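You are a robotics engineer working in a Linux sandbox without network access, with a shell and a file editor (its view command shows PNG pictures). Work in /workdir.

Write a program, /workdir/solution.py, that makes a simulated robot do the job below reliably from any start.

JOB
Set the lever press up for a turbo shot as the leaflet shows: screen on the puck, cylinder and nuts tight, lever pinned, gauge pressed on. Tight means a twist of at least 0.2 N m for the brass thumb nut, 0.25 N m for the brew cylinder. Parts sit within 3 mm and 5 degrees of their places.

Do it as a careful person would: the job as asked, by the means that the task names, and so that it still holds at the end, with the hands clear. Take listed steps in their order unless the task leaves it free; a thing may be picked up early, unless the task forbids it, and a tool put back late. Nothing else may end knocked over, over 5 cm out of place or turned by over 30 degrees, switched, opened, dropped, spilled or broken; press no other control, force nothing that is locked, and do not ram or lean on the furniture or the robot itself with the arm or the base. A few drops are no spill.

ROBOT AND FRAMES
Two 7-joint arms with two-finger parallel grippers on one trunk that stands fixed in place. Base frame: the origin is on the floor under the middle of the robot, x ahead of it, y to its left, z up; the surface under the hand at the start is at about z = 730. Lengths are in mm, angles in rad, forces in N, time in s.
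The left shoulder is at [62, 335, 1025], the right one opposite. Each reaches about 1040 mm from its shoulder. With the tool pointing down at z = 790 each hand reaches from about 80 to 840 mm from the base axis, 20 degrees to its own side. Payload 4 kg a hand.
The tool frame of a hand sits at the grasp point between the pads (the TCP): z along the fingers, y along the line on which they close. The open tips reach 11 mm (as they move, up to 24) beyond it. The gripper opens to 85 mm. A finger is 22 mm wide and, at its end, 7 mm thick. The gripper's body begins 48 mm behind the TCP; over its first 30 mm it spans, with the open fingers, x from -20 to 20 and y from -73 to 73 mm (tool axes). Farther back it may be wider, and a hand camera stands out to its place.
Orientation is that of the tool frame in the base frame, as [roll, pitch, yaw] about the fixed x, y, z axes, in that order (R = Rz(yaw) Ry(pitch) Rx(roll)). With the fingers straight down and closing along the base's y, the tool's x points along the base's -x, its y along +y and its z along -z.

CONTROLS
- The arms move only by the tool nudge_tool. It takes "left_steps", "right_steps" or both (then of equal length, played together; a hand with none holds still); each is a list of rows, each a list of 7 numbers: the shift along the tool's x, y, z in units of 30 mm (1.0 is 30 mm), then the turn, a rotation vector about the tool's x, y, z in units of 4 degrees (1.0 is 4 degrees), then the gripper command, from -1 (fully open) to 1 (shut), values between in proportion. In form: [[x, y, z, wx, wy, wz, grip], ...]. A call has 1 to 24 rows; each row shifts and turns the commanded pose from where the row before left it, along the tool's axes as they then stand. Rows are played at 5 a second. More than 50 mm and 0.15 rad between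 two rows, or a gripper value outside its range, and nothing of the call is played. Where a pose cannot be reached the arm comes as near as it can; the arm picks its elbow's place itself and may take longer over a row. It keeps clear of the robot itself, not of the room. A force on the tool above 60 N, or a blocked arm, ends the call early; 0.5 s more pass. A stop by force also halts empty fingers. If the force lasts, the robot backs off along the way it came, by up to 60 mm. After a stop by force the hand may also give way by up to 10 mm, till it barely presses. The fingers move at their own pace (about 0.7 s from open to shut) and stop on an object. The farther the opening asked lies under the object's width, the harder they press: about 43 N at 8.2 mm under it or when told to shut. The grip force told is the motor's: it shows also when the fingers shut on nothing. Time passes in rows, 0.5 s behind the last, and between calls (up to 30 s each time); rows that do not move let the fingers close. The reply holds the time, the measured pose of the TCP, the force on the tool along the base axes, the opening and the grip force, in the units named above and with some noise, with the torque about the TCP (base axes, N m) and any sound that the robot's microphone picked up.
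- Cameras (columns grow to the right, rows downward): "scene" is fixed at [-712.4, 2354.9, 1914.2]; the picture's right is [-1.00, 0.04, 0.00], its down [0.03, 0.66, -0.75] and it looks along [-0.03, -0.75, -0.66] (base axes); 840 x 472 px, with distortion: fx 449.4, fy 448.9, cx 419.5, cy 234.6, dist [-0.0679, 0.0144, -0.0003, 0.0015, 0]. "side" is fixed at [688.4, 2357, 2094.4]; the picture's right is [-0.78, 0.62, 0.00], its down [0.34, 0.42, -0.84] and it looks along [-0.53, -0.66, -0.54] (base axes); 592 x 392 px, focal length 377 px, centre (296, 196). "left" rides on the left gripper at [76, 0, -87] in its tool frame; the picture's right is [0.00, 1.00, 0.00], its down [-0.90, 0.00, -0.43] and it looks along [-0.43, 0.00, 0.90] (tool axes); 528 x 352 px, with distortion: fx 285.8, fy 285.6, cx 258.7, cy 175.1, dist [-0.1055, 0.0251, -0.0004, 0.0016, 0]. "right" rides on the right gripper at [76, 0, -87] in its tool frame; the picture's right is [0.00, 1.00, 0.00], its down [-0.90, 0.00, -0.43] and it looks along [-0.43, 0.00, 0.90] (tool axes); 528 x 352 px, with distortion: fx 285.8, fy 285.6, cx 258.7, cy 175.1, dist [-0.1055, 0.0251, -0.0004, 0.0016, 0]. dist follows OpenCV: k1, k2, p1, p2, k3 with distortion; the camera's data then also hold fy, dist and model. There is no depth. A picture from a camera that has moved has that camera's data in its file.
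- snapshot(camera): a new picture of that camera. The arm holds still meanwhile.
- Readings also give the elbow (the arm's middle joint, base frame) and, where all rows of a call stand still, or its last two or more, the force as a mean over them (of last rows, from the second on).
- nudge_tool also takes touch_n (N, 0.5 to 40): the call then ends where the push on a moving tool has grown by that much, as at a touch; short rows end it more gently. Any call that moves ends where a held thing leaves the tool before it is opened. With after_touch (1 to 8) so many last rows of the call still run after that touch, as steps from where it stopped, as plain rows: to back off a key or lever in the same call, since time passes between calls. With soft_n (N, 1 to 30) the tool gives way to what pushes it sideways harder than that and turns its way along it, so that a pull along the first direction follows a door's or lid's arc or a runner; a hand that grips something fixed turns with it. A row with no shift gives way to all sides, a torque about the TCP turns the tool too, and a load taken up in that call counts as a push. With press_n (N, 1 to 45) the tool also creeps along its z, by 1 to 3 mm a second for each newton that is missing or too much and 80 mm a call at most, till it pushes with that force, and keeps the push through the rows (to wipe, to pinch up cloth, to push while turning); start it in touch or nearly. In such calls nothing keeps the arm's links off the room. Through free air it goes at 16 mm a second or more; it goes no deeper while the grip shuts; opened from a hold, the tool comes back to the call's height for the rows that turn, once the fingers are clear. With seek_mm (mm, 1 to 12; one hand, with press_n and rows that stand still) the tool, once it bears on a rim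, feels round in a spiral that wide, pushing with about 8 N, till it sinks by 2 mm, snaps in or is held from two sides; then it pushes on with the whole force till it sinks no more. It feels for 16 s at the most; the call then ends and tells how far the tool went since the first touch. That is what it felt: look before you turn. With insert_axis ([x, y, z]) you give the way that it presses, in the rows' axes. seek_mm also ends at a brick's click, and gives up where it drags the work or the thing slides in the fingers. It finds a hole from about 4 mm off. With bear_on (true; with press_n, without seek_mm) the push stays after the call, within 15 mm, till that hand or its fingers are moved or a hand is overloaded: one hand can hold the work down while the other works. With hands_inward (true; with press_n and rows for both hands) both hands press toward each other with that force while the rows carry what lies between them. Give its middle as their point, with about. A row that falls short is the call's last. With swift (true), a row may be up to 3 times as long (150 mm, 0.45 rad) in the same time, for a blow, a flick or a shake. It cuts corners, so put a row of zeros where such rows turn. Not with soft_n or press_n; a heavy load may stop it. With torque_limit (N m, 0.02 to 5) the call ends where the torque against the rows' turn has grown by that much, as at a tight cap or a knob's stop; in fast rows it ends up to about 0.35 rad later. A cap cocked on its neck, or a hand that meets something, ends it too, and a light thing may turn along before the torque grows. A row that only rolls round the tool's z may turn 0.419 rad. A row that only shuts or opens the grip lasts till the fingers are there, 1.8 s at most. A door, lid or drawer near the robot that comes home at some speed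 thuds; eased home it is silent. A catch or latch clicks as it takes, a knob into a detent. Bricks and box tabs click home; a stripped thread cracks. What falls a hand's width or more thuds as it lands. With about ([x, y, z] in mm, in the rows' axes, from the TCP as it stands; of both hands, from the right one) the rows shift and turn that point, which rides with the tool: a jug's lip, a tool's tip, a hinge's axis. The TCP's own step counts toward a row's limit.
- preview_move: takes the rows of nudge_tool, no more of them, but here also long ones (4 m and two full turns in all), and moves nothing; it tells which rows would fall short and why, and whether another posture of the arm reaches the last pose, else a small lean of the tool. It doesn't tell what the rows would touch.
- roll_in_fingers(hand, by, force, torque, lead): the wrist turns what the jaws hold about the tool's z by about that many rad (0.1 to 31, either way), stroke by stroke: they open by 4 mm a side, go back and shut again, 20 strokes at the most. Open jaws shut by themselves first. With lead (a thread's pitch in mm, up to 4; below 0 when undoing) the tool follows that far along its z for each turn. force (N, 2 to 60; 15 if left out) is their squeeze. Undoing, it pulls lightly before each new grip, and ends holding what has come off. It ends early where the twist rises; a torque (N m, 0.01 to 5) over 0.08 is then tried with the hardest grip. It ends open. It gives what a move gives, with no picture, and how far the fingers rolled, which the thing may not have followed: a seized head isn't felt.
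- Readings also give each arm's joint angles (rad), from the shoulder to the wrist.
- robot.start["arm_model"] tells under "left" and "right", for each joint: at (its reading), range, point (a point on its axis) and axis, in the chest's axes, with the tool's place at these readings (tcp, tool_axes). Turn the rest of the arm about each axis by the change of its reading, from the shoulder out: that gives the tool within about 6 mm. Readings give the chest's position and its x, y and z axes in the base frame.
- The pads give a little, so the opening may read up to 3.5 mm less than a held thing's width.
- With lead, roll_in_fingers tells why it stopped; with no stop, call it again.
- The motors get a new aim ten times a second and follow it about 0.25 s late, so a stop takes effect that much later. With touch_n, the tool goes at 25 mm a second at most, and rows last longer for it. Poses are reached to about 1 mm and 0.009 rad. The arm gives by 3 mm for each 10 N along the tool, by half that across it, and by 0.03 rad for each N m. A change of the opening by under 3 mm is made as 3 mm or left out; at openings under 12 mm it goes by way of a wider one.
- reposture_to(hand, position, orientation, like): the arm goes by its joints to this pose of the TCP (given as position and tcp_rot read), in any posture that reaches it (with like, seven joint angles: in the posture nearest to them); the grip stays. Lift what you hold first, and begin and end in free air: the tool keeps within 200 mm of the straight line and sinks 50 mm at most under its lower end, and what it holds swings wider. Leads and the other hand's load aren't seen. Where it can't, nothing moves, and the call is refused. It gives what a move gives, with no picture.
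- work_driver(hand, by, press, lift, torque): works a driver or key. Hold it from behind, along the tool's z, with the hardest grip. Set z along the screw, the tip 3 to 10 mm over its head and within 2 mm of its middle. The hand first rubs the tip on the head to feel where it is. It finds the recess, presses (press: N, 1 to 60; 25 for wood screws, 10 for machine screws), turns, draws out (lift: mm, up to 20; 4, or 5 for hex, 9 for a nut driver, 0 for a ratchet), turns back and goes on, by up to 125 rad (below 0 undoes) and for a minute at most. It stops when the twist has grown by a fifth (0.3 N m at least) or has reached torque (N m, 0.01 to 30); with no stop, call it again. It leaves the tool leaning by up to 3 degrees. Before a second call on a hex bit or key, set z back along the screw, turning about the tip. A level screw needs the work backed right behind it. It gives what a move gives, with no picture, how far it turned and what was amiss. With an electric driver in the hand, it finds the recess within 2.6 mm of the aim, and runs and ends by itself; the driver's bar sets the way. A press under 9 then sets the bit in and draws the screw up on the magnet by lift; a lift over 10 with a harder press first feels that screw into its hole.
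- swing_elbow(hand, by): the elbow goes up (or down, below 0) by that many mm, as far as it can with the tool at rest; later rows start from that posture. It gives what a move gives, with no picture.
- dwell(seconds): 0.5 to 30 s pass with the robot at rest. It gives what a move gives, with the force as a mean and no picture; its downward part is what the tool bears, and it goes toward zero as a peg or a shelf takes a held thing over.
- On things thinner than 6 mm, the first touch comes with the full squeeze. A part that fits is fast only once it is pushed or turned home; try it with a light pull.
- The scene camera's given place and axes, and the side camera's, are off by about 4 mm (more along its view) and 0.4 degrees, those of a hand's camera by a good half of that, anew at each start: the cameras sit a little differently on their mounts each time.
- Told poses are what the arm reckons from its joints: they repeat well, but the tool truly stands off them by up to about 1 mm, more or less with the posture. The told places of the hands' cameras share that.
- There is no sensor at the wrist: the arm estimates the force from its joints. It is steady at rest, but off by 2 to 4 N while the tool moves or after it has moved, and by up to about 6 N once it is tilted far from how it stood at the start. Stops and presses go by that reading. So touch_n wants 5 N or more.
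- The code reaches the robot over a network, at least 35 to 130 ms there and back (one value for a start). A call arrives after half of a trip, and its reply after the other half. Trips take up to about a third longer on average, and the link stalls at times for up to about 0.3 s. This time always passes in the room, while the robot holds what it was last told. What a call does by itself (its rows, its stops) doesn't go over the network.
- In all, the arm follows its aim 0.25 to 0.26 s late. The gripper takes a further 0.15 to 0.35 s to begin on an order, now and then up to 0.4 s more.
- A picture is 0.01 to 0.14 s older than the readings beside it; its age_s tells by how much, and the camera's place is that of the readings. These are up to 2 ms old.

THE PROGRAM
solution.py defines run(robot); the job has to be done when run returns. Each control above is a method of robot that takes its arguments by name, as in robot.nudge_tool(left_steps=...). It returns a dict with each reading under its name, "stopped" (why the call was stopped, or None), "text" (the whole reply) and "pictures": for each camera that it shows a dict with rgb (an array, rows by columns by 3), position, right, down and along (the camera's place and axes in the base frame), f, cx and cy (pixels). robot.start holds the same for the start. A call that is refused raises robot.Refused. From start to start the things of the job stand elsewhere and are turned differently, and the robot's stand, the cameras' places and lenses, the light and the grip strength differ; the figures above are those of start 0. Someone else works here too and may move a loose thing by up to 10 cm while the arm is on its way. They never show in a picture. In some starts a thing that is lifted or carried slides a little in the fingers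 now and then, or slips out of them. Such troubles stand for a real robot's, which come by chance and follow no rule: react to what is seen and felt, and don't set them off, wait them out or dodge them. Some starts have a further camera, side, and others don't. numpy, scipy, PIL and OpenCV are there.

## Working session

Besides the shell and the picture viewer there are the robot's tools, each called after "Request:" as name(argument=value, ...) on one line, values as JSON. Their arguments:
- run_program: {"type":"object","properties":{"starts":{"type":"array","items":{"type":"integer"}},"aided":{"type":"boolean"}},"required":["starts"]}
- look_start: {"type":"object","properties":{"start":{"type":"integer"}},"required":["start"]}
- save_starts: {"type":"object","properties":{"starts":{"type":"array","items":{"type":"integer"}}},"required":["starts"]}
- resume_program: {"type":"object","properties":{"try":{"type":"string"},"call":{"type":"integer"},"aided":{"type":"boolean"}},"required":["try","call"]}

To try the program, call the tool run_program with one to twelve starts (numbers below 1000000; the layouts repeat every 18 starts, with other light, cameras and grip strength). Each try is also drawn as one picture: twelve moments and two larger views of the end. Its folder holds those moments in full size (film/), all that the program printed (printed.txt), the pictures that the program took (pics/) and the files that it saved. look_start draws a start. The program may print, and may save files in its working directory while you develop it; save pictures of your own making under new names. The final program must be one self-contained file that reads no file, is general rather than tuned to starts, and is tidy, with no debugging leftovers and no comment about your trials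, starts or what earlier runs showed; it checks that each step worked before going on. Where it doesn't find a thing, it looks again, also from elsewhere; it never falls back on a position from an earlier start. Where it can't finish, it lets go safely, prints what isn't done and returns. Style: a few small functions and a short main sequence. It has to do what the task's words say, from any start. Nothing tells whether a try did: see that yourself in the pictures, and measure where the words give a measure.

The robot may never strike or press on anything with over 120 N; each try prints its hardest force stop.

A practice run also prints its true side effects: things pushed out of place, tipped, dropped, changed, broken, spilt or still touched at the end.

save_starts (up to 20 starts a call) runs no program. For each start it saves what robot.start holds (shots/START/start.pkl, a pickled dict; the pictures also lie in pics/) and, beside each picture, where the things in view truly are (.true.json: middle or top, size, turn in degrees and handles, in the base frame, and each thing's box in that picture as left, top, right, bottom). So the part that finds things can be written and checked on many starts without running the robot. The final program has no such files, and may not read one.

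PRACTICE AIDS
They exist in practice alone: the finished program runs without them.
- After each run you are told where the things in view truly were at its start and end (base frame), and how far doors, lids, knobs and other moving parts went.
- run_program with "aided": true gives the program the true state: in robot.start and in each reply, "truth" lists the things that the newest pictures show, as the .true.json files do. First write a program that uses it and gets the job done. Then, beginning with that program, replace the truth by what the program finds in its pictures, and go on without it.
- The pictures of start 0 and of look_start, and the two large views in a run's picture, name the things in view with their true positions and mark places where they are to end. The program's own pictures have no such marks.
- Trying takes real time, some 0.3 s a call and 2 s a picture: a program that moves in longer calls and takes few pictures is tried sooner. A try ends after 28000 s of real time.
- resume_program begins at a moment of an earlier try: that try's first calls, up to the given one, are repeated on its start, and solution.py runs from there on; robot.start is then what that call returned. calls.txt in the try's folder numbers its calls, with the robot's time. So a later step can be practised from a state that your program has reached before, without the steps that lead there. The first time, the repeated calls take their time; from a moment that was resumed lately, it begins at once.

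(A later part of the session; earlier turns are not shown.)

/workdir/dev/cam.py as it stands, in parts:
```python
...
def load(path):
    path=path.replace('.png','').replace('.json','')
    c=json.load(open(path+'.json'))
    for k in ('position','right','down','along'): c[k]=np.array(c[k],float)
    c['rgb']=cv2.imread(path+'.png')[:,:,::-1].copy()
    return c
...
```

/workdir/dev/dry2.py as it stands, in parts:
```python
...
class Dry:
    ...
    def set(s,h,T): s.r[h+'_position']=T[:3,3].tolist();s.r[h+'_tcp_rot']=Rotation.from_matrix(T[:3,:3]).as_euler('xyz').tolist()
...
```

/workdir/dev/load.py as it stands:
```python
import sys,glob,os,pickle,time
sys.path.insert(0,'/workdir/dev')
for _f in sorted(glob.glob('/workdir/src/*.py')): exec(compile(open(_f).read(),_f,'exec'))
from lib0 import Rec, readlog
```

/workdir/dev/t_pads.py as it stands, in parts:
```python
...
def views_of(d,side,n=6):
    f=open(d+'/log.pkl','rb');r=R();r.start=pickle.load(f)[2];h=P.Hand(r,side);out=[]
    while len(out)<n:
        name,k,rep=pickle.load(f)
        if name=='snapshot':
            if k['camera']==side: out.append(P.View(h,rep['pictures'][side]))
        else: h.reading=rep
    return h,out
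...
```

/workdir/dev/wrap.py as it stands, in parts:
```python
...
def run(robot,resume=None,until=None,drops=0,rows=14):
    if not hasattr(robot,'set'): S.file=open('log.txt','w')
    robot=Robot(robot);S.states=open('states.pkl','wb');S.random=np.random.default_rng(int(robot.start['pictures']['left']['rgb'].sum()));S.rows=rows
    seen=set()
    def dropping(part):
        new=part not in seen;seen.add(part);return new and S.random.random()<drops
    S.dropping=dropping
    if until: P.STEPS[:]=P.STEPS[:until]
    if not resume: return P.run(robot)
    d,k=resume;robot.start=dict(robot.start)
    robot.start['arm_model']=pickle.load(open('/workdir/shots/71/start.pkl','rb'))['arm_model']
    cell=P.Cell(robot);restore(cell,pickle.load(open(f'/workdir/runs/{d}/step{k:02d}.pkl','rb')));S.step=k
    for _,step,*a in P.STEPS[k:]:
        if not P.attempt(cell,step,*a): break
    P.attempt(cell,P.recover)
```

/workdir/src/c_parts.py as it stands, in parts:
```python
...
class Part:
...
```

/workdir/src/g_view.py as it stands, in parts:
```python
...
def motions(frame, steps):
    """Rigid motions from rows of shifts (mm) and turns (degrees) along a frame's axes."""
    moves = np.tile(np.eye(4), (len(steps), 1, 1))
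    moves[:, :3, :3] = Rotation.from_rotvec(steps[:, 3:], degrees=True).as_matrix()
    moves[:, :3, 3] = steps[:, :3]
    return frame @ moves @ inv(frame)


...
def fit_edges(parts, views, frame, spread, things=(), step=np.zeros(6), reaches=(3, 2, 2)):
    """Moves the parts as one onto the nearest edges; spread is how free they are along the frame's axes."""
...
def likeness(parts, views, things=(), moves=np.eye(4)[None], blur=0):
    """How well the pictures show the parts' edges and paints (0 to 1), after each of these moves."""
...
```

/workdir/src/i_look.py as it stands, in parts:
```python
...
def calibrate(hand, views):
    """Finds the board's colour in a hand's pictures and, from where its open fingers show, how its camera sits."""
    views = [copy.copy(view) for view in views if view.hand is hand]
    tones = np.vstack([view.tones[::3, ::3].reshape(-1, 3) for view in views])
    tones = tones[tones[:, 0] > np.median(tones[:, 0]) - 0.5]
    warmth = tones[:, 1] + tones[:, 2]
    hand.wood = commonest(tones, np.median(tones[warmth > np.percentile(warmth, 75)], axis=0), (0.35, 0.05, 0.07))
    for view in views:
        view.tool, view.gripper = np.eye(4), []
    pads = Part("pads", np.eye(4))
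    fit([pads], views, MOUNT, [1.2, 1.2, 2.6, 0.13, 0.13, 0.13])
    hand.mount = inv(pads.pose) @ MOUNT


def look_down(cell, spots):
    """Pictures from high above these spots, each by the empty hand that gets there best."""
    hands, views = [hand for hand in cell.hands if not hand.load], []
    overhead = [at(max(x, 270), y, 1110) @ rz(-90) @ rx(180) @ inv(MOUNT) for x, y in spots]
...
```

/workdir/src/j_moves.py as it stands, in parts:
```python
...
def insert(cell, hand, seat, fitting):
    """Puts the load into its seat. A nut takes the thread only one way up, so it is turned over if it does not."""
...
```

View /workdir/v/a.png

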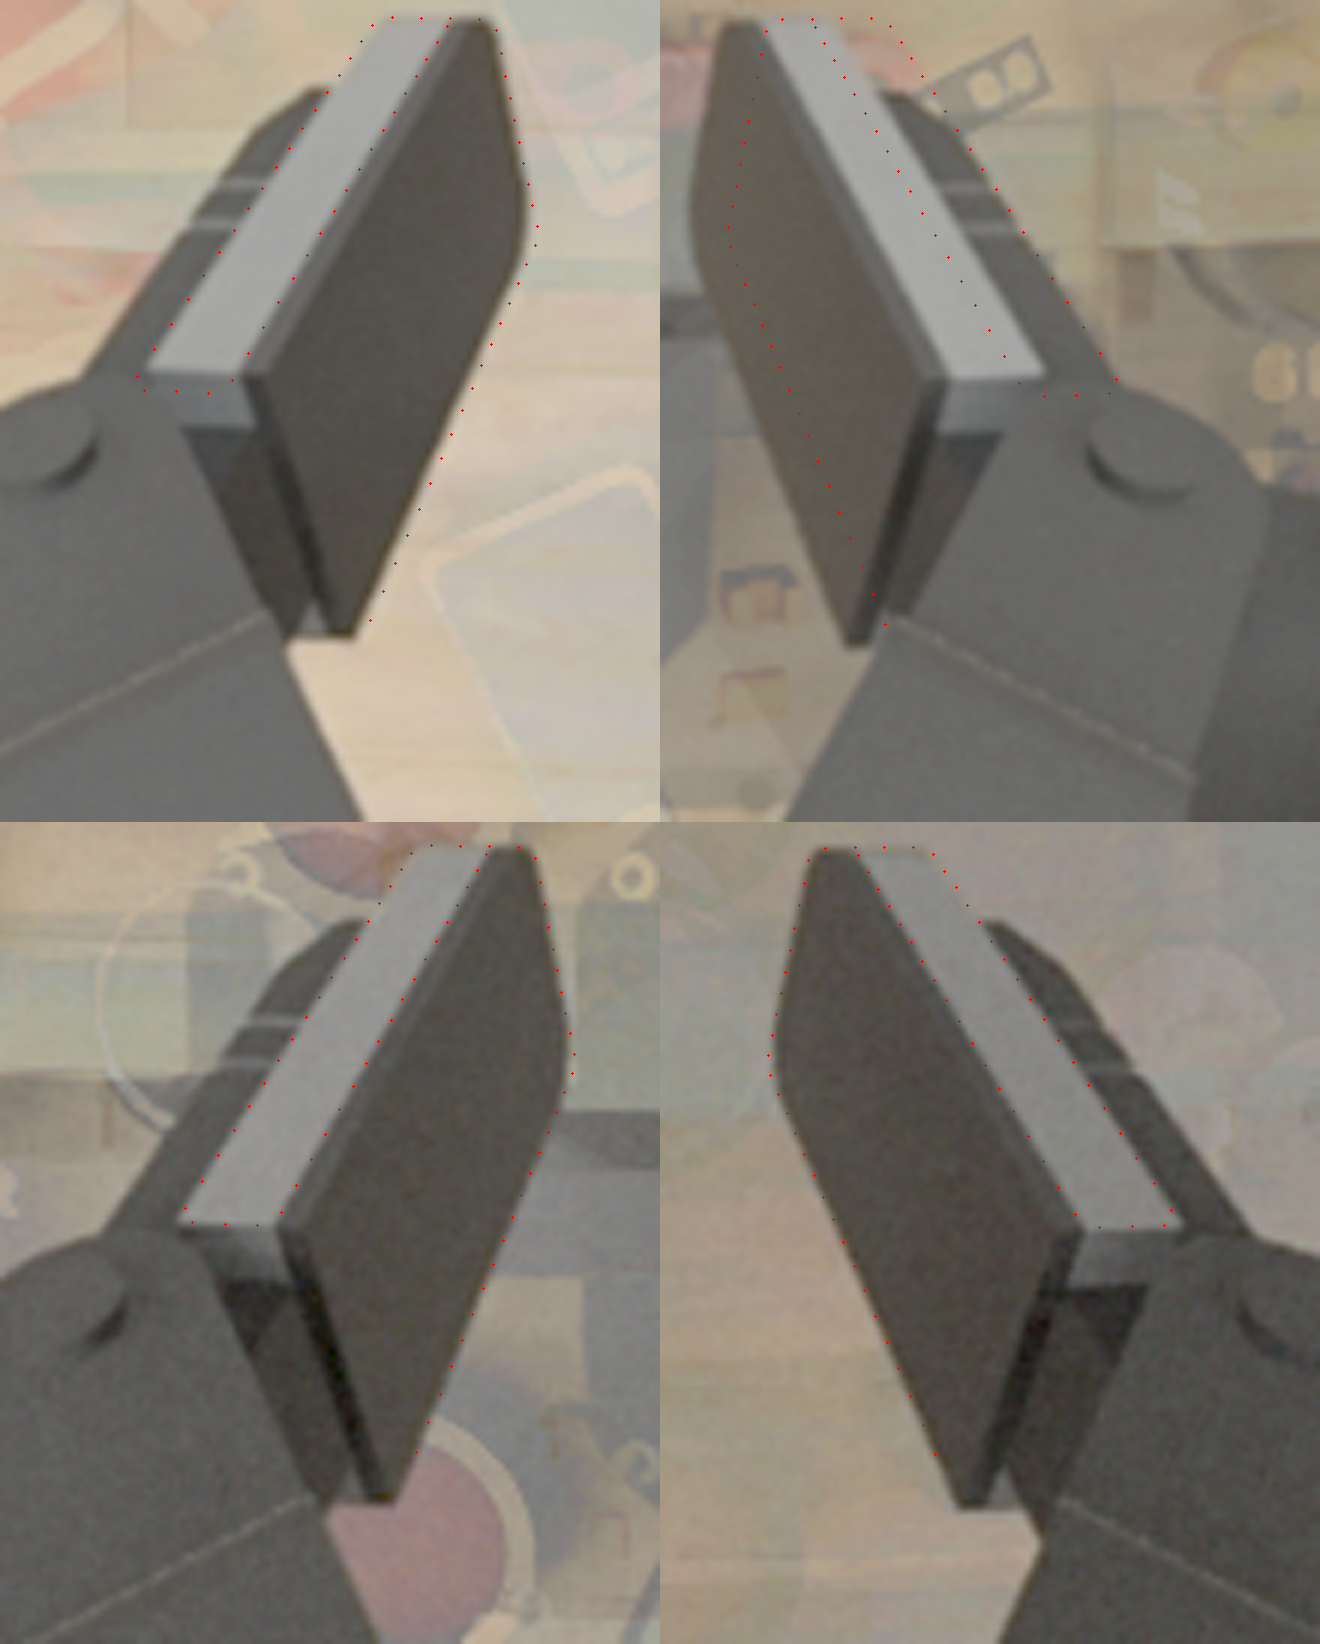

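```bash
cd /workdir && sed -i "s/    if not hasattr(robot,'set'): S.file=open('log.txt','w')/    if 'set' not in dir(type(robot)): S.file=open('log.txt','w')/" dev/wrap.py && grep -n "def set" dev/dry2.py; python3 - <<'E'
import re
p='/workdir/src/i_look.py';s=open(p).read()
old='''    pads = Part("pads", np.eye(4))
    fit([pads], views, MOUNT, [1.2, 1.2, 2.6, 0.13, 0.13, 0.13])
    hand.mount = inv(pads.pose) @ MOUNT
'''
new='''    pads = Part("pads", np.eye(4))
    shifts = np.mgrid[-8:8.1:0.5, -8:8.1:0.5, -16:16.1:1].reshape(3, -1).T
    moves = motions(MOUNT, np.c_[shifts, 0 * shifts])
    merits = np.concatenate([likeness([pads], views, moves=some, blur=1) for some in np.array_split(moves, 20)])
    pads.pose = moves[merits.argmax()]
    fit_edges([pads], views, MOUNT, [1.2, 1.2, 2.6, 0.13, 0.13, 0.13], step=np.r_[shifts[merits.argmax()], 0, 0, 0])
    hand.mount = inv(pads.pose) @ MOUNT
'''
assert old in s;open(p,'w').write(s.replace(old,new))
E
cat > dev/t_pads2.py <<'E'
import sys,glob,pickle,time,copy; sys.path.insert(0,'/workdir/dev')
from t_pads import *
np.set_printoptions(suppress=True,linewidth=200,precision=2)
seen=set()
for d in sorted(glob.glob('/workdir/runs/04[23]*')+glob.glob('/workdir/runs/03[457]*')):
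    s=d.split('start')[1]
    if s in seen: continue
    seen.add(s);st=pickle.load(open(d+'/step01.pkl','rb'));o=[]
    for side,old in zip(('left','right'),st['mounts']):
        h,V=views_of(d,side);t=time.time();P.calibrate(h,V);t=time.time()-t;e=inv(P.MOUNT)@h.mount
        for v in V: v.tool,v.gripper=np.eye(4),[]
        m=P.likeness([P.Part('pads',np.eye(4))],V)[0];d0=(h.mount-old)[:3,3];h.mount=old;m0=P.likeness([P.Part('pads',np.eye(4))],V)[0]
        o+=[e[:3,3].round(1),'d %.1f m %.3f/%.3f |'%(np.linalg.norm(d0),m,m0)]
    print(d[-11:],*o,'%.1fs'%t,flush=True)
E
(ulimit -v 3000000; timeout 500 python3 dev/t_pads2.py)
```

```text
9:    def set(s,h,T): s.r[h+'_position']=T[:3,3].tolist();s.r[h+'_tcp_rot']=Rotation.from_matrix(T[:3,:3]).as_euler('xyz').tolist()
034_start18 [-0.5 -0.6 -1.5] d 1.0 m 0.280/0.190 | [1.8 1.9 1. ] d 1.0 m 0.277/0.156 | 1.2s
034_start19 [ 0.1 -2.   1.2] d 1.0 m 0.278/0.159 | [ 1.9  0.7 -0.6] d 1.0 m 0.273/0.157 | 1.3s
034_start20 [ 0.8  1.1 -1.2] d 1.0 m 0.269/0.140 | [ 1.  -1.  -1.3] d 1.0 m 0.271/0.150 | 1.1s
034_start21 [ 0.  -1.4 -2.7] d 1.0 m 0.270/0.143 | [-1.   0.6 -4.3] d 1.0 m 0.275/0.173 | 1.4s
034_start22 [ 3.4 -0.2  0.6] d 1.0 m 0.269/0.156 | [0.7 0.5 1.5] d 1.0 m 0.267/0.140 | 1.3s
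035_start36 [-0.7  1.1  2.9] d 0.0 m 0.276/0.276 | [-1.7  1.4  0.7] d 0.0 m 0.270/0.270 | 1.2s
035_start39 [ 0.2  0.8 -0.2] d 0.0 m 0.273/0.273 | [ 0.1  0.1 -0.3] d 0.0 m 0.274/0.274 | 1.1s
035_start40 [-1.2  0.2  0.6] d 0.0 m 0.268/0.268 | [-0.1 -1.1  3.6] d 0.0 m 0.272/0.272 | 1.4s
035_start41 [ 1.   1.2 -3.4] d 0.0 m 0.277/0.277 | [ 0.4 -2.5 -3.9] d 0.0 m 0.277/0.277 | 1.9s
035_start42 [-2.   2.1  0.7] d 0.0 m 0.278/0.278 | [-1.6  0.2  0.3] d 0.0 m 0.277/0.277 | 1.7s
035_start43 [ 1.9 -1.7 -2.2] d 0.0 m 0.273/0.273 | [ 1.9  3.3 -0. ] d 0.0 m 0.273/0.273 | 1.3s
035_start44 [-1.4  1.6  2.3] d 0.0 m 0.271/0.271 | [-3.3  1.1 -1.8] d 0.0 m 0.265/0.265 | 1.5s
037_start45 [-2.6  0.2  2.4] d 0.0 m 0.278/0.278 | [-0.3 -0.7 -0.4] d 0.0 m 0.267/0.267 | 1.1s
037_start46 [-1.3 -2.2  6.3] d 0.0 m 0.272/0.272 | [-1.9 -2.1  5.4] d 0.0 m 0.275/0.275 | 1.4s
037_start47 [-0.1 -0.4  0.8] d 0.0 m 0.278/0.279 | [-1.1  0.9  6. ] d 0.0 m 0.264/0.264 | 1.8s
037_start48 [-2.   1.7  1.6] d 0.0 m 0.270/0.270 | [ 2.5 -1.3 -1.2] d 0.0 m 0.271/0.271 | 1.2s
037_start49 [-1.   0.7 -1.2] d 0.0 m 0.273/0.273 | [0.9 0.3 5.1] d 0.0 m 0.273/0.273 | 1.2s
037_start50 [-1.   2.2  5.9] d 0.0 m 0.276/0.276 | [ 1.9 -0.8  0.8] d 0.0 m 0.266/0.266 | 1.2s
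042_start63 [ 3.3  1.  -2. ] d 0.0 m 0.277/0.277 | [-2.1 -2.   0.5] d 0.0 m 0.274/0.274 | 1.6s
042_start64 [1.  2.2 3.1] d 0.0 m 0.274/0.274 | [ 0.4 -2.3 -1.8] d 0.0 m 0.271/0.271 | 1.1s
042_start65 [-0.3  1.1 -1. ] d 0.0 m 0.277/0.277 | [-0.   0.8 -2.2] d 0.0 m 0.273/0.273 | 1.2s
042_start66 [ 1.6 -0.3 -1.8] d 0.0 m 0.276/0.276 | [-0.8 -0.5 -2.3] d 0.0 m 0.269/0.269 | 1.6s
042_start67 [0.4 0.1 0.3] d 0.0 m 0.267/0.267 | [0.1 2.8 3.1] d 0.0 m 0.276/0.276 | 1.3s
042_start68 [-0.3  0.8 -0.4] d 0.0 m 0.281/0.281 | [-0.9  0.4 -0.3] d 0.0 m 0.268/0.268 | 1.2s
042_start69 [ 0.1 -1.   3.5] d 0.0 m 0.282/0.282 | [0.7 1.8 3.2] d 0.0 m 0.273/0.272 | 1.6s
042_start70 [0.6 0.5 4.4] d 0.0 m 0.272/0.272 | [ 1.1 -1.2 -1.8] d 0.0 m 0.270/0.270 | 1.3s
043_start76 [ 0.4  1.3 -6.8] d 0.0 m 0.275/0.275 | [-0.1 -0.9  1.5] d 0.0 m 0.274/0.274 | 1.1s
043_start81 [ 3.3  0.2 -4. ] d 5.1 m 0.278/0.195 | [-1.1  0.3  1.1] d 0.0 m 0.271/0.271 | 1.2s
043_start83 [ 0.6 -1.2 -2.4] d 0.0 m 0.281/0.281 | [ 0.8  0.2 -0.7] d 0.0 m 0.276/0.276 | 1.8s
043_start88 [0.  1.7 2.7] d 0.0 m 0.280/0.280 | [0.3 3.1 0.3] d 0.0 m 0.270/0.270 | 1.7s
```

```bash
cd /workdir; awk '$1>=363 && $1<=404' runs/043_start81/printed.txt | cut -c1-170; echo; awk '$1>=420 && $1<=468' runs/043_start83/printed.txt | cut -c1-170; echo;  awk '$1>=533 && $1<=580' runs/043_start65/printed.txt | cut -c1-200
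```

```text
363  812 press True m=0.52 d= [-0.2  0.3  0. ] -0.1 base e=(2.8 -0.7 -0.5) y-0.3 t0/0 cpu 0.7
363  812 Off 2 0 bridge 2.1mm 0.5deg m=0.62 [-0.  -0.  -2.1] seat e=(3.3 -0.4 -0.4) y-0.3 t0/0
363  812 ===== 6 install nut -100 pics 88 cpu 159
364  818 plan nut left cost 3.45 lean 0 cpu 0.3
368  824 examine nut m=0.59 d=0.6/0.0 e=(-1.9 4.0 -4.4) t0/0
372  831 took w=27.5
374  834 load m=0.55 d= [-0.1 -1.2  0.9] [-0.   0.3  0. ] e=(-1.4 5.6 -6.1) t0/0
374  834 press True m=0.50 d= [-2.7  4.6  0. ] 0.4 bridge e=(0.6 4.1 -0.4) y+0.0 t0/0 cpu 0.3
376  839 advance left=4.5 xyz [0.1 0.2 4.5] F [-1.  0.  2.]
377  843    STOP in row 3 (left hand): it sank and bears again, or is held from two sides; the commanded pose is now th
377  843 push 8 {'seek_mm': 4} moved [-1.8  1.7 -9.9]
380  846 load m=0.62 d= [-0.  -0.4 -0. ] [ 0. -0.  0.] e=(-1.5 5.6 -5.4) t0/0
380  846 press True m=0.53 d= [-1.4  0.4  0. ] -0.2 bridge e=(-0.8 4.5 -0.4) y-0.2 t0/0 cpu 0.3
382  851 advance left=4.4 xyz [0.2 0.  4.4] F [-1.  2.  2.]
383  856    STOP in row 3 (left hand): it sank and bears again, or is held from two sides; the commanded pose is now th
383  856 push 8 {'seek_mm': 4} moved [-1.3  2.3 -9.9]
386  858 load m=0.62 d= [ 0.1 -0.1 -0. ] [0.  0.1 0. ] e=(-0.6 5.7 -5.2) t0/1
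386  858 press True m=0.52 d= [-0.9  0.8  0. ] 0.2 bridge e=(-0.7 4.4 -0.4) y-0.9 t0/0 cpu 0.3
388  863 advance left=4.7 xyz [-0.1  0.2  4.7] F [-0.  1.  1.]
389  868    STOP in row 3 (left hand): it sank and bears again, or is held from two sides; the commanded pose is now th
389  868 push 8 {'seek_mm': 4} moved [ -1.2   1.8 -10.3]
391  871    STOP in row 3 (left hand): the held thing left the tool; the commanded pose is now the measured one
392  874 plan nut left cost 1.61 lean 0 cpu 0.2
399  887 view True el 60
400  887 press False m=0.25 d= [0. 0. 0.] 0.0 base e=(1.8 -15.0 -0.5) y-0.9 t0/0 cpu 0.4
400  887 misfit nut 0.8mm 1.5deg m=0.12 [-0.5  0.6  0.2] seat e=(4.7 -15.7 0.0) t0/0
402  892 press False m=0.21 d= [0. 0. 0.] 0.0 base e=(1.8 -15.0 -0.5) y-0.9 t0/0 cpu 0.7
402  892 Off 2 0 nut 1.3mm 0.5deg m=0.10 [-0.5  1.1  0.3] seat e=(4.7 -15.7 0.0) t0/0
404  897 press False m=0.22 d= [0. 0. 0.] 0.0 base e=(1.8 -15.0 -0.5) y-0.9 t0/0 cpu 1.0
404  897 Off 3 0 nut 1.2mm 0.2deg m=0.15 [-0.7  1.  -0.1] seat e=(4.7 -15.7 0.0) t0/0
404  897 Off 3 6 nut 18.7mm 5.7deg m=0.52 [-4.3 17.9  3.2] seat e=(4.7 -15.7 0.0) t0/0

420  959 press True m=0.56 d= [0.7 0.5 0. ] 0.0 base e=(-0.6 0.5 -0.5) y-0.2 t0/0 cpu 0.6
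420  959 misfit piston 2.1mm 0.6deg m=0.49 [-1.1 -1.2  1.4] seat e=(0.9 0.4 0.0) t0/0
420  959 ===== 17 hinge_lever pics 71 cpu 99
421  964 hinge lever right [100.  -0.  17.] 0.9 pin cost 0.3 lean 30 room 56 cpu 1.5
421  964 plan lever right cost 1.58 lean 30 cpu 0.0
421  964 plan pin left cost 2.66 lean 30 cpu 0.1
425  973 examine pin m=0.52 d=2.7/0.0 e=(-0.6 -0.2 -3.0) t0/0
429  980 took w=15.7
430  987 plan lever right cost 1.58 lean 30 cpu 0.0
434  993 examine lever m=0.63 d=1.2/8.1 e=(-0.3 0.4 0.5) y+0.1 t1/0
438 1001 took w=22.3
440 1005 load m=0.46 d= [-0.3  0.1  0.2] [0.  0.4 0.2] e=(-0.9 -0.5 0.4) y-0.2 t1/1
440 1005 press True m=0.63 d= [-1.2  1.   0. ] -1.2 bridge e=(-1.3 0.4 -0.4) y-1.4 t0/0 cpu 0.5
442 1012 advance left=3.1 xyz [ 1.7 -0.6  3.1] F [ 1. -4.  2.]
443 1029 push 8 {'seek_mm': 4} moved [ 0.8  0.6 -8.3]
446 1032 load m=0.37 d= [-0.5  0.  -0.2] [-0.2 -0.4 -0.3] e=(-0.5 -0.8 4.1) y+0.1 t0/16
446 1032 press True m=0.61 d= [ 0.5 -0.2  0. ] 0.6 bridge e=(-0.8 0.3 -0.4) y-0.8 t0/0 cpu 0.5
448 1039 advance left=-0.3 xyz [-0.   0.8 -0.3] F [-1. -0.  0.]
451 1047 view True el 50
452 1047 press True m=0.46 d= [ 0.8 -0.3  0. ] 0.6 bridge e=(0.0 -0.0 -0.4) y-0.2 t0/0 cpu 0.6
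452 1047 hinge off [ 0.   0.  -0.4] [-0.2  2.  -0.7] m=0.20 e=(-0.4 -0.9 0.1) y+0.1 t2/15
455 1056 load m=0.46 d= [-0.1  0.6  0.6] [-0.  -3.4  0.7] e=(-1.5 -3.0 -2.2) t30/31
457 1060 advance left=24.4 xyz [-24.4  -0.2  -0.4] F [-2. -0. -1.]
458 1067    STOP in row 3 (left hand): it sank and bears again, or is held from two sides; the commanded pose is now th
458 1067 push 8 {'seek_mm': 4} moved [28.  -2.1 -1.7]
462 1074    HEARD thud
464 1076 press True m=0.41 d= [-0.6 -0.2  0. ] 0.0 base e=(-1.1 -0.2 -0.5) y-0.2 t0/0 cpu 0.6
464 1076 misfit lever 9.2mm 2.5deg m=0.14 [ 2.6 -8.7 -1.3] seat e=(60.2 89.8 208.4) y+10.8 t2/170
466 1079 press True m=0.43 d= [-0.   0.7  0. ] -0.1 base e=(-1.1 0.5 -0.5) y-0.3 t0/0 cpu 1.3
466 1079 Off 2 0 lever 5.3mm 11.3deg m=0.12 [ 0.4 -5.3 -0.5] seat e=(60.1 90.5 208.4) y+10.7 t2/170
468 1083 press True m=0.42 d= [0.2 0.1 0. ] 0.3 base e=(-1.0 0.5 -0.5) y-0.0 t0/0 cpu 1.8
468 1083 Off 3 0 lever 4.0mm 2.8deg m=0.14 [ 3.8 -0.9 -1. ] seat e=(60.5 90.6 208.4) y+11.0 t2/170
468 1083 Off 3 6 lever 6.8mm 7.9deg m=0.16 [5.6 0.4 3.8] seat e=(60.5 90.6 208.4) y+11.0 t2/170

533 1191 press True m=0.55 d= [0.2 0.3 0. ] 0.1 base e=(-1.9 -0.1 -0.5) y-0.1 t0/0 cpu 0.5
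533 1191 misfit piston 0.9mm 0.6deg m=0.51 [ 0.1 -0.9  0.2] seat e=(-0.4 0.9 0.0) t0/0
533 1191 ===== 17 hinge_lever pics 111 cpu 199
534 1195 hinge lever right [100.  -0.  17.] 0.9 pin cost 0.3 lean 30 room 56 cpu 1.6
534 1195 plan lever right cost 1.55 lean 30 cpu 0.0
534 1195 plan pin left cost 2.54 lean 30 cpu 0.1
538 1203 examine pin m=0.52 d=3.3/1.8 e=(0.1 -0.0 -3.5) t0/0
542 1210 took w=15.6
543 1214    HEARD thud
543 1214    STOP in row 14 (left hand): the held thing left the tool; the commanded pose is now the measured one
551 1225 find 4s missing [] [('pin', 700, 331, 738, 0)] true [[(699, 330, 738, 74)]]
558 1243 study pin [700. 331. 738.] True m=0.49 [700. 330. 738.] e=(1.2 -0.1 -0.2) t0/74 true [(699, 330, 738, 74)] cpu 6
558 1243 hinge lever right [100.  -0.  17.] 0.9 pin cost 0.3 lean 30 room 56 cpu 0.6
558 1243 plan lever right cost 1.55 lean 30 cpu 0.0
558 1243 improvise pin tilt 0 ('left', np.float64(7.2), 42, 'lean 22->113') cpu 4
562 1259 examine pin m=0.55 d=0.2/0.7 e=(1.0 -0.1 -0.2) t0/74
566 1266 took w=41.5
569 1273 load m=0.41 d= [0.6 0.1 0.2] [-0.  0.  0.] e=(0.6 0.3 0.2) t23/40
569 1273 improvise pin tilt 23 ('right', np.float64(4.8), 42, 'lean 92->21') cpu 6
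576 1296 hand_over left -> right pin e=(-0.4 -2.7 1.2) t23/40
577 1302    HEARD thud, thud
577 1302    STOP in row 15 (right hand): the held thing left the tool; the commanded pose is now the measured one
578 1306    HEARD thud
```

```bash
cd /workdir && ls start0 start0/pics shots/71 shots/71/pics 2>/dev/null | head -40; python3 -c "
import json,glob
f=glob.glob('/workdir/shots/71/pics/*scene*.true.json')[0]
d=json.load(open(f));print(type(d));
for x in (d if isinstance(d,list) else d['things']): print(str(x)[:260])
"; sed -n '386,393p' runs/043_start81/calls.txt | cut -c1-200; cat > /tmp/a.py <<'E'
import sys; sys.path.insert(0,'/workdir/dev')
from lib0 import *
f=open('/workdir/runs/043_start81/log.pkl','rb')
for i in range(393):
    n,k,r=pickle.load(f)
    if i>375 and n!='snapshot': print(i,n,len(k.get('left_steps',[])),{a:b for a,b in k.items() if 'steps' not in a},r['left_position'],r['left_force'],r['left_opening'],r['stopped'],r.get('heard'))
E
python3 /tmp/a.py
```

```text
shots/71:
pics
start.pkl

shots/71/pics:
000_left.json
000_left.png
000_left.true.json
000_right.json
000_right.png
000_right.true.json
000_scene.json
000_scene.png
000_scene.true.json
000_side.json
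000_side.png
000_side.true.json

start0:
pics

start0/pics:
000_left.json
000_left.png
000_right.json
000_right.png
000_scene.json
000_scene.png
000_side.json
000_side.png
<class 'dict'>
{'name': 'press base', 'centre': [413.0, -92.0, 822.0], 'size': [240.0, 140.0, 163.0], 'yaw': -91.0, 'tilt': 0, 'foot_top_z': [740.0, 903.0], 'box': [588, 222, 653, 302]}
{'name': 'slim scale', 'centre': [276.0, -29.0, 747.0], 'size': [58.0, 100.0, 15.0], 'yaw': -30.0, 'tilt': 0, 'foot_top_z': [740.0, 755.0], 'box': [569, 255, 587, 280]}
{'name': 'shot glass', 'centre': [335.0, 234.0, 771.0], 'size': [54.0, 54.0, 62.0], 'yaw': -43.0, 'tilt': 0, 'foot_top_z': [740.0, 802.0], 'box': [552, 201, 568, 220]}
{'name': 'walnut pillar', 'centre': [524.0, 281.0, 795.0], 'size': [21.0, 21.0, 110.0], 'yaw': -91.0, 'tilt': 0, 'foot_top_z': [740.0, 850.0], 'box': [591, 178, 604, 202]}
{'name': 'walnut pillar', 'centre': [523.0, 219.0, 795.0], 'size': [21.0, 21.0, 110.0], 'yaw': -91.0, 'tilt': 0, 'foot_top_z': [740.0, 850.0], 'box': [599, 189, 612, 212]}
{'name': 'red press bridge', 'centre': [432.0, 188.0, 805.0], 'size': [223.0, 85.0, 113.0], 'yaw': -91.0, 'tilt': 0, 'foot_top_z': [748.0, 861.0], 'box': [572, 188, 602, 238]}
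{'name': 'press portafilter', 'centre': [335.0, -265.0, 762.0], 'size': [68.0, 176.0, 44.0], 'yaw': -91.0, 'tilt': 0, 'foot_top_z': [740.0, 784.0], 'box': [605, 306, 655, 321]}
{'name': 'tamped basket', 'centre': [290.0, -359.0, 752.0], 'size': [59.0, 59.0, 24.0], 'yaw': -91.0, 'tilt': 0, 'foot_top_z': [740.0, 763.0], 'box': [623, 331, 643, 350]}
{'name': 'small puck screen', 'centre': [288.0, -451.0, 753.0], 'size': [49.0, 49.0, 2.0], 'yaw': -91.0, 'tilt': 0, 'foot_top_z': [752.0, 754.0], 'box': [640, 358, 657, 373]}
{'name': 'press piston', 'centre': [388.0, -459.0, 783.0], 'size': [44.0, 44.0, 86.0], 'yaw': -91.0, 'tilt': 0, 'foot_top_z': [740.0, 826.0], 'box': [668, 346, 688, 368]}
{'name': 'press lever', 'centre': [518.0, -308.0, 759.0], 'size': [211.0, 22.0, 22.0], 'yaw': -91.0, 'tilt': 0, 'foot_top_z': [748.0, 770.0], 'box': [674, 305, 705, 338]}
{'name': 'hinge pin', 'centre': [226.0, 126.0, 738.0], 'size': [16.0, 42.0, 16.0], 'yaw': -179.0, 'tilt': 113, 'foot_top_z': [728.0, 748.0], 'box': [543, 238, 551, 247]}
{'name': 'brass thumb nut', 'centre': [338.0, 114.0, 747.0], 'size': [27.0, 27.0, 14.0], 'yaw': -30.0, 'tilt': 0, 'foot_top_z': [740.0, 754.0], 'box': [570, 233, 578, 241]}
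{'name': 'brass thumb nut', 'centre': [557.0, -7.0, 747.0], 'size': [27.0, 27.0, 14.0], 'yaw': -170.0, 'tilt': 0, 'foot_top_z': [740.0, 754.0], 'box': [637, 243, 645, 251]}
{'name': 'brew cylinder', 'centre': [390.0, -363.0, 768.0], 'size': [69.0, 69.0, 56.0], 'yaw': -91.0, 'tilt': 0, 'foot_top_z': [740.0, 796.0], 'box': [647, 319, 673, 345]}
{'name': 'pressure gauge', 'centre': [324.0, -522.0, 742.0], 'size': [39.0, 39.0, 22.0], 'yaw': -157.0, 'tilt': 5, 'foot_top_z': [729.0, 755.0], 'box': [663, 376, 678, 390]}
386 858.0 s snapshot
387 860.2 s nudge_tool
388 862.8 s nudge_tool
389 868.2 s nudge_tool
390 869.5 s nudge_tool
391 870.8 s nudge_tool
392 873.7 s nudge_tool
393 876.9 s nudge_tool
376 nudge_tool 13 {'touch_n': 6} [549.4, 160.2, 926.6] [-0.6, 0.5, 1.7] 27.5 stopped in row 10 (left hand): the force on the tool changed by as much as was asked; the commanded pose now lies on the row's line, as far along as the tool got None
377 nudge_tool 3 {'press_n': 8, 'insert_axis': [0.00699994283347339, -0.0004073364189954063, 0.999975417136526], 'seek_mm': 4} [547.6, 161.9, 916.7] [-1.1, 1.6, 0.5] 27.2 stopped in row 3 (left hand): it sank and bears again, or is held from two sides; the commanded pose is now the measured one None
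378 nudge_tool 4 {} [547.7, 162.6, 952.0] [-1.5, 1.1, 0.5] 27.2 None None
379 nudge_tool 2 {} [549.4, 160.4, 967.7] [-0.6, 2.1, -0.8] 27.2 None None
381 nudge_tool 6 {'touch_n': 7} [547.7, 160.1, 938.4] [0.4, 2.5, 1.3] 27.2 None None
382 nudge_tool 13 {'touch_n': 6} [547.9, 160.2, 926.5] [-0.6, 1.9, 2.1] 27.2 stopped in row 11 (left hand): the force on the tool changed by as much as was asked; the commanded pose now lies on the row's line, as far along as the tool got None
383 nudge_tool 3 {'press_n': 8, 'insert_axis': [0.004999979166692703, 0.003592600953326275, 0.9999810465337441], 'seek_mm': 4} [546.6, 162.5, 916.6] [-0.3, 0.3, 1.8] 27.2 stopped in row 3 (left hand): it sank and bears again, or is held from two sides; the commanded pose is now the measured one None
384 nudge_tool 4 {} [546.7, 162.2, 953.0] [-0.2, 2.0, 0.6] 27.2 None None
385 nudge_tool 2 {} [547.1, 160.3, 967.9] [-0.4, 1.0, 0.5] 27.2 None None
387 nudge_tool 6 {'touch_n': 7} [546.7, 161.2, 939.4] [0.3, 1.4, -0.8] 27.2 None None
388 nudge_tool 13 {'touch_n': 6} [546.2, 161.3, 926.8] [-0.2, 0.7, 0.9] 27.2 stopped in row 10 (left hand): the force on the tool changed by as much as was asked; the commanded pose now lies on the row's line, as far along as the tool got None
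389 nudge_tool 3 {'press_n': 8, 'insert_axis': [0.001999998666666932, -0.0015926497311820505, 0.9999967317307421], 'seek_mm': 4} [545.0, 163.1, 916.5] [0.2, -1.7, 1.3] 27.2 stopped in row 3 (left hand): it sank and bears again, or is held from two sides; the commanded pose is now the measured one None
390 nudge_tool 4 {} [541.8, 163.0, 945.6] [-1.2, -1.3, -20.1] 27.2 None None
391 nudge_tool 15 {} [544.6, 161.9, 981.2] [-0.4, 1.4, 2.3] 0.0 stopped in row 3 (left hand): the held thing left the tool; the commanded pose is now the measured one None
392 nudge_tool 11 {} [419.9, 560.1, 1080.6] [0.6, 1.0, 0.3] 0.0 None None
```

```bash
cd /workdir && ls -la pics v | head -70; for d in runs/00*; do echo $d $(ls $d/pics | wc -l); done
```

```text
pics:
total 8
drwxr-xr-x  2 agent agent 4096 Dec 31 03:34 .
drwxr-xr-x 10 agent agent 4096 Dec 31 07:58 ..

v:
total 13160
drwxr-xr-x  2 agent agent    4096 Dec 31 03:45 .
drwxr-xr-x 10 agent agent    4096 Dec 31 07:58 ..
-rw-r--r--  1 agent agent 1543536 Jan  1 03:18 a.png
-rw-r--r--  1 agent agent 2878429 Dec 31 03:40 a1.png
-rw-r--r--  1 agent agent 2911175 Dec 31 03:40 a2.png
-rw-r--r--  1 agent agent 1753736 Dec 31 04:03 b.png
-rw-r--r--  1 agent agent 4373605 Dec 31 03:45 c.png
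runs/002_start0 10
runs/003_start0 16
runs/004_start2 60
runs/005_start2 8
runs/006_start2 22
runs/007_start2 94
runs/009_start35 40
```

```bash
cd /workdir && cat dev/mont.py; ls runs/004_start2/pics | head -8; python3 dev/mont.py v/a.png 6 0.55 0 runs/004_start2/pics/*.png 2>&1 | tail -1
```

```text
import sys,cv2,numpy as np
# mont.py out cols scale [rot] files
a=sys.argv[1:]
out,cols,sc=a[0],int(a[1]),float(a[2]);fs=a[3:]
rot=False
if fs[0]=='rot':rot=True;fs=fs[1:]
ims=[]
for f in fs:
    im=cv2.imread(f)
    if rot: im=im[::-1,::-1].copy()
    im=cv2.resize(im,None,fx=sc,fy=sc,interpolation=cv2.INTER_CUBIC if sc>=1 else cv2.INTER_AREA)
    cv2.putText(im,f.split('/')[-1][:-4],(3,14),0,0.5,(0,255,255),1)
    ims.append(im)
h=max(i.shape[0] for i in ims);w=max(i.shape[1] for i in ims)
W=np.zeros((h*((len(ims)+cols-1)//cols),w*cols,3),np.uint8)
for i,im in enumerate(ims): W[i//cols*h:i//cols*h+im.shape[0],i%cols*w:i%cols*w+im.shape[1]]=im
cv2.imwrite(out,W)
000_left.json
000_left.png
000_right.json
000_right.png
000_scene.json
000_scene.png
000_side.json
000_side.png
```

View /workdir/v/b.png

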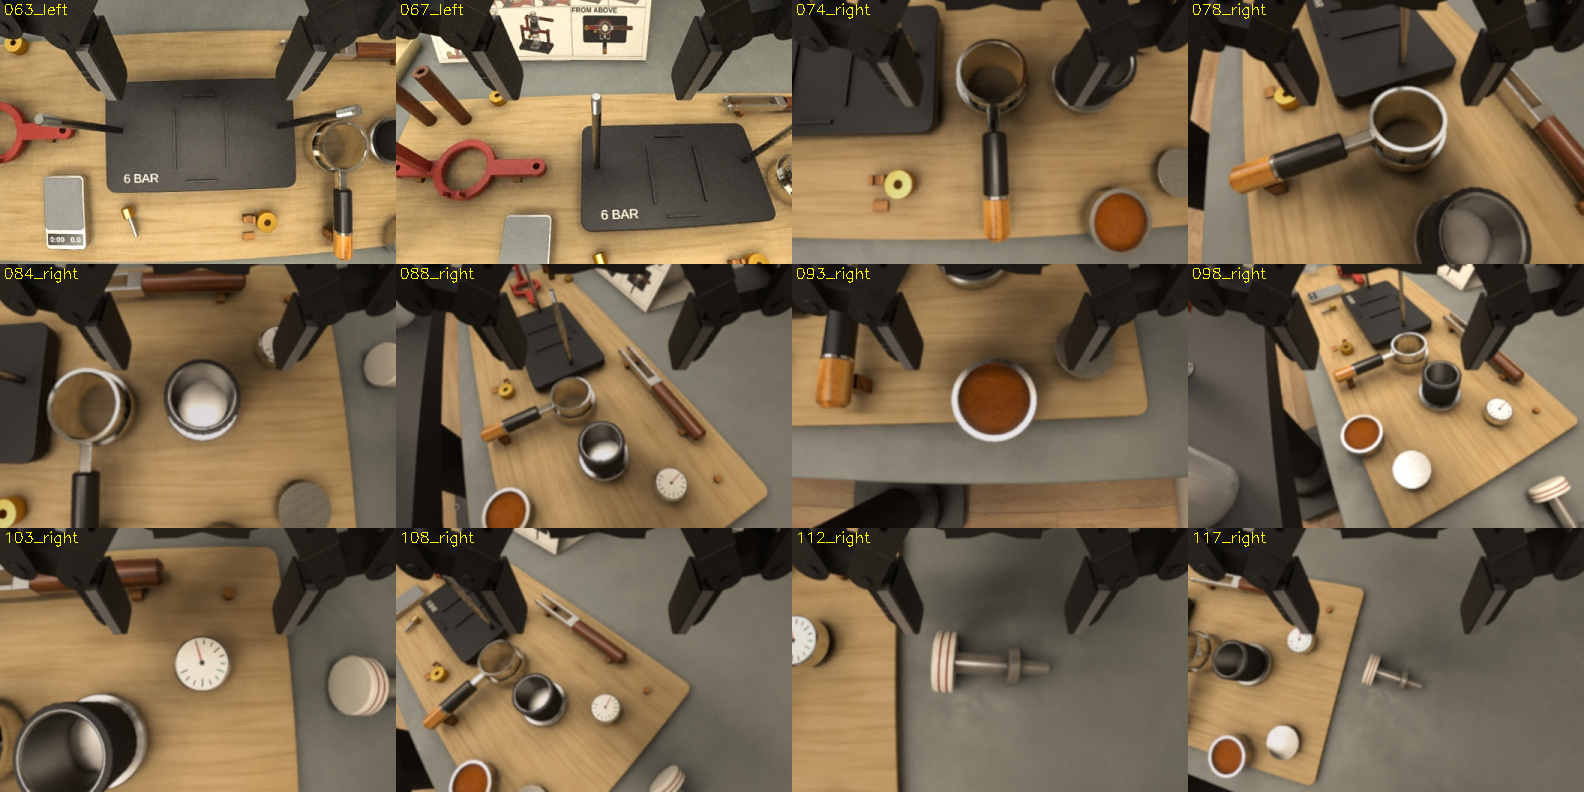

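```bash
cd /workdir && python3 dev/mont.py v/a.png 6 0.5 $(ls runs/003_start0/pics/*.png runs/005_start2/pics/*.png runs/006_start2/pics/*.png runs/004_start2/pics/*.png | grep -v -E "000_" | head -42); ls runs/003_start0/pics/*.png runs/005_start2/pics/*.png runs/006_start2/pics/*.png runs/004_start2/pics/*.png | grep -v -E "000_" | head -42 | tr '\n' ' ' | sed 's/runs\///g; s/_start[0-9]*\/pics//g'
```

```text
003/002_left.png 003/004_left.png 003/006_left.png 003/009_left.png 004/005_left.png 004/009_left.png 004/014_left.png 004/019_left.png 004/024_left.png 004/028_left.png 004/033_left.png 004/038_left.png 004/043_left.png 004/048_left.png 004/053_left.png 004/058_left.png 004/063_left.png 004/067_left.png 004/074_right.png 004/078_right.png 004/084_right.png 004/088_right.png 004/093_right.png 004/098_right.png 004/103_right.png 004/108_right.png 004/112_right.png 004/117_right.png 004/122_right.png 004/127_right.png 006/068_left.png 006/071_left.png 006/075_left.png 006/080_left.png 006/085_left.png 006/088_left.png 006/091_left.png 
```

View /workdir/v/a.png

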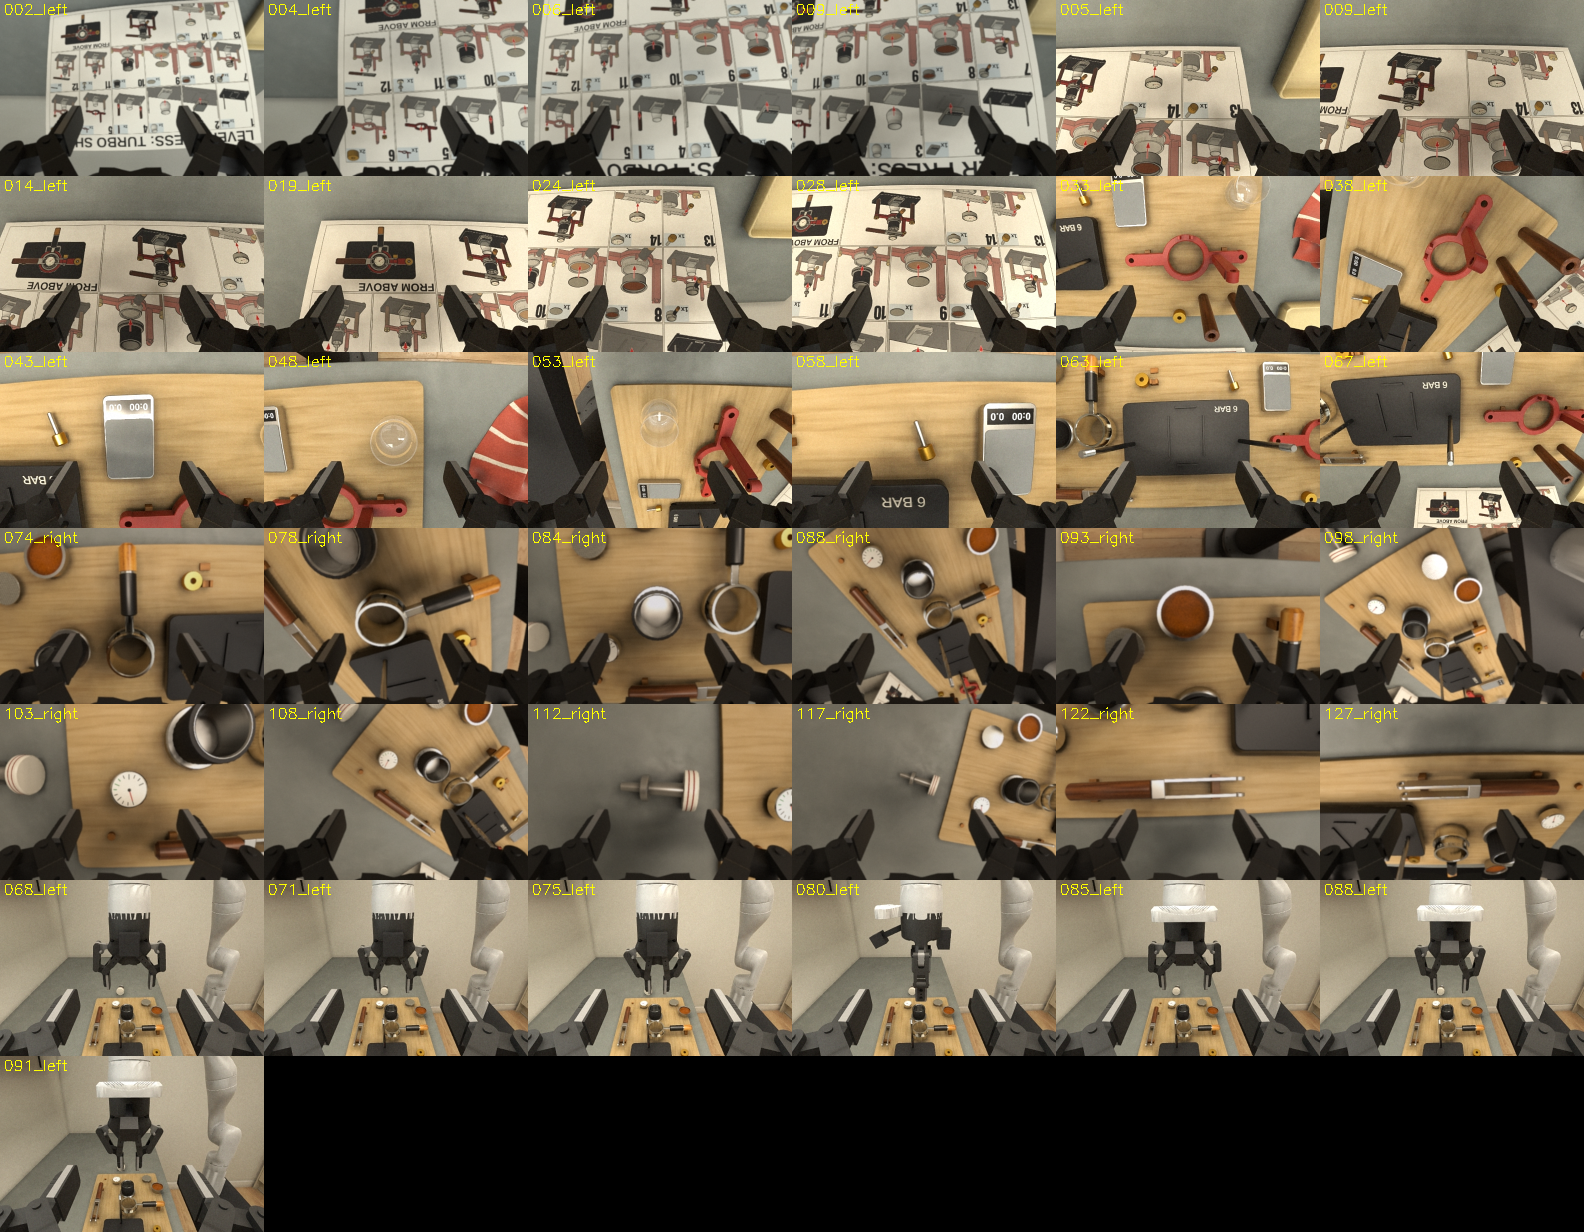

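```bash
cd /workdir && python3 - <<'E'
import cv2,numpy as np
a=cv2.imread('runs/004_start2/pics/019_left.png')[90:230,140:330][::-1,::-1]
b=cv2.imread('runs/004_start2/pics/014_left.png')[90:230,10:200][::-1,::-1]
o=np.vstack([cv2.resize(x,None,fx=7,fy=6,interpolation=cv2.INTER_LANCZOS4) for x in (a,b)])
cv2.imwrite('v/a.png',(255*(o/255.)**.7).astype(np.uint8))
E
```

```text
(no output)
```

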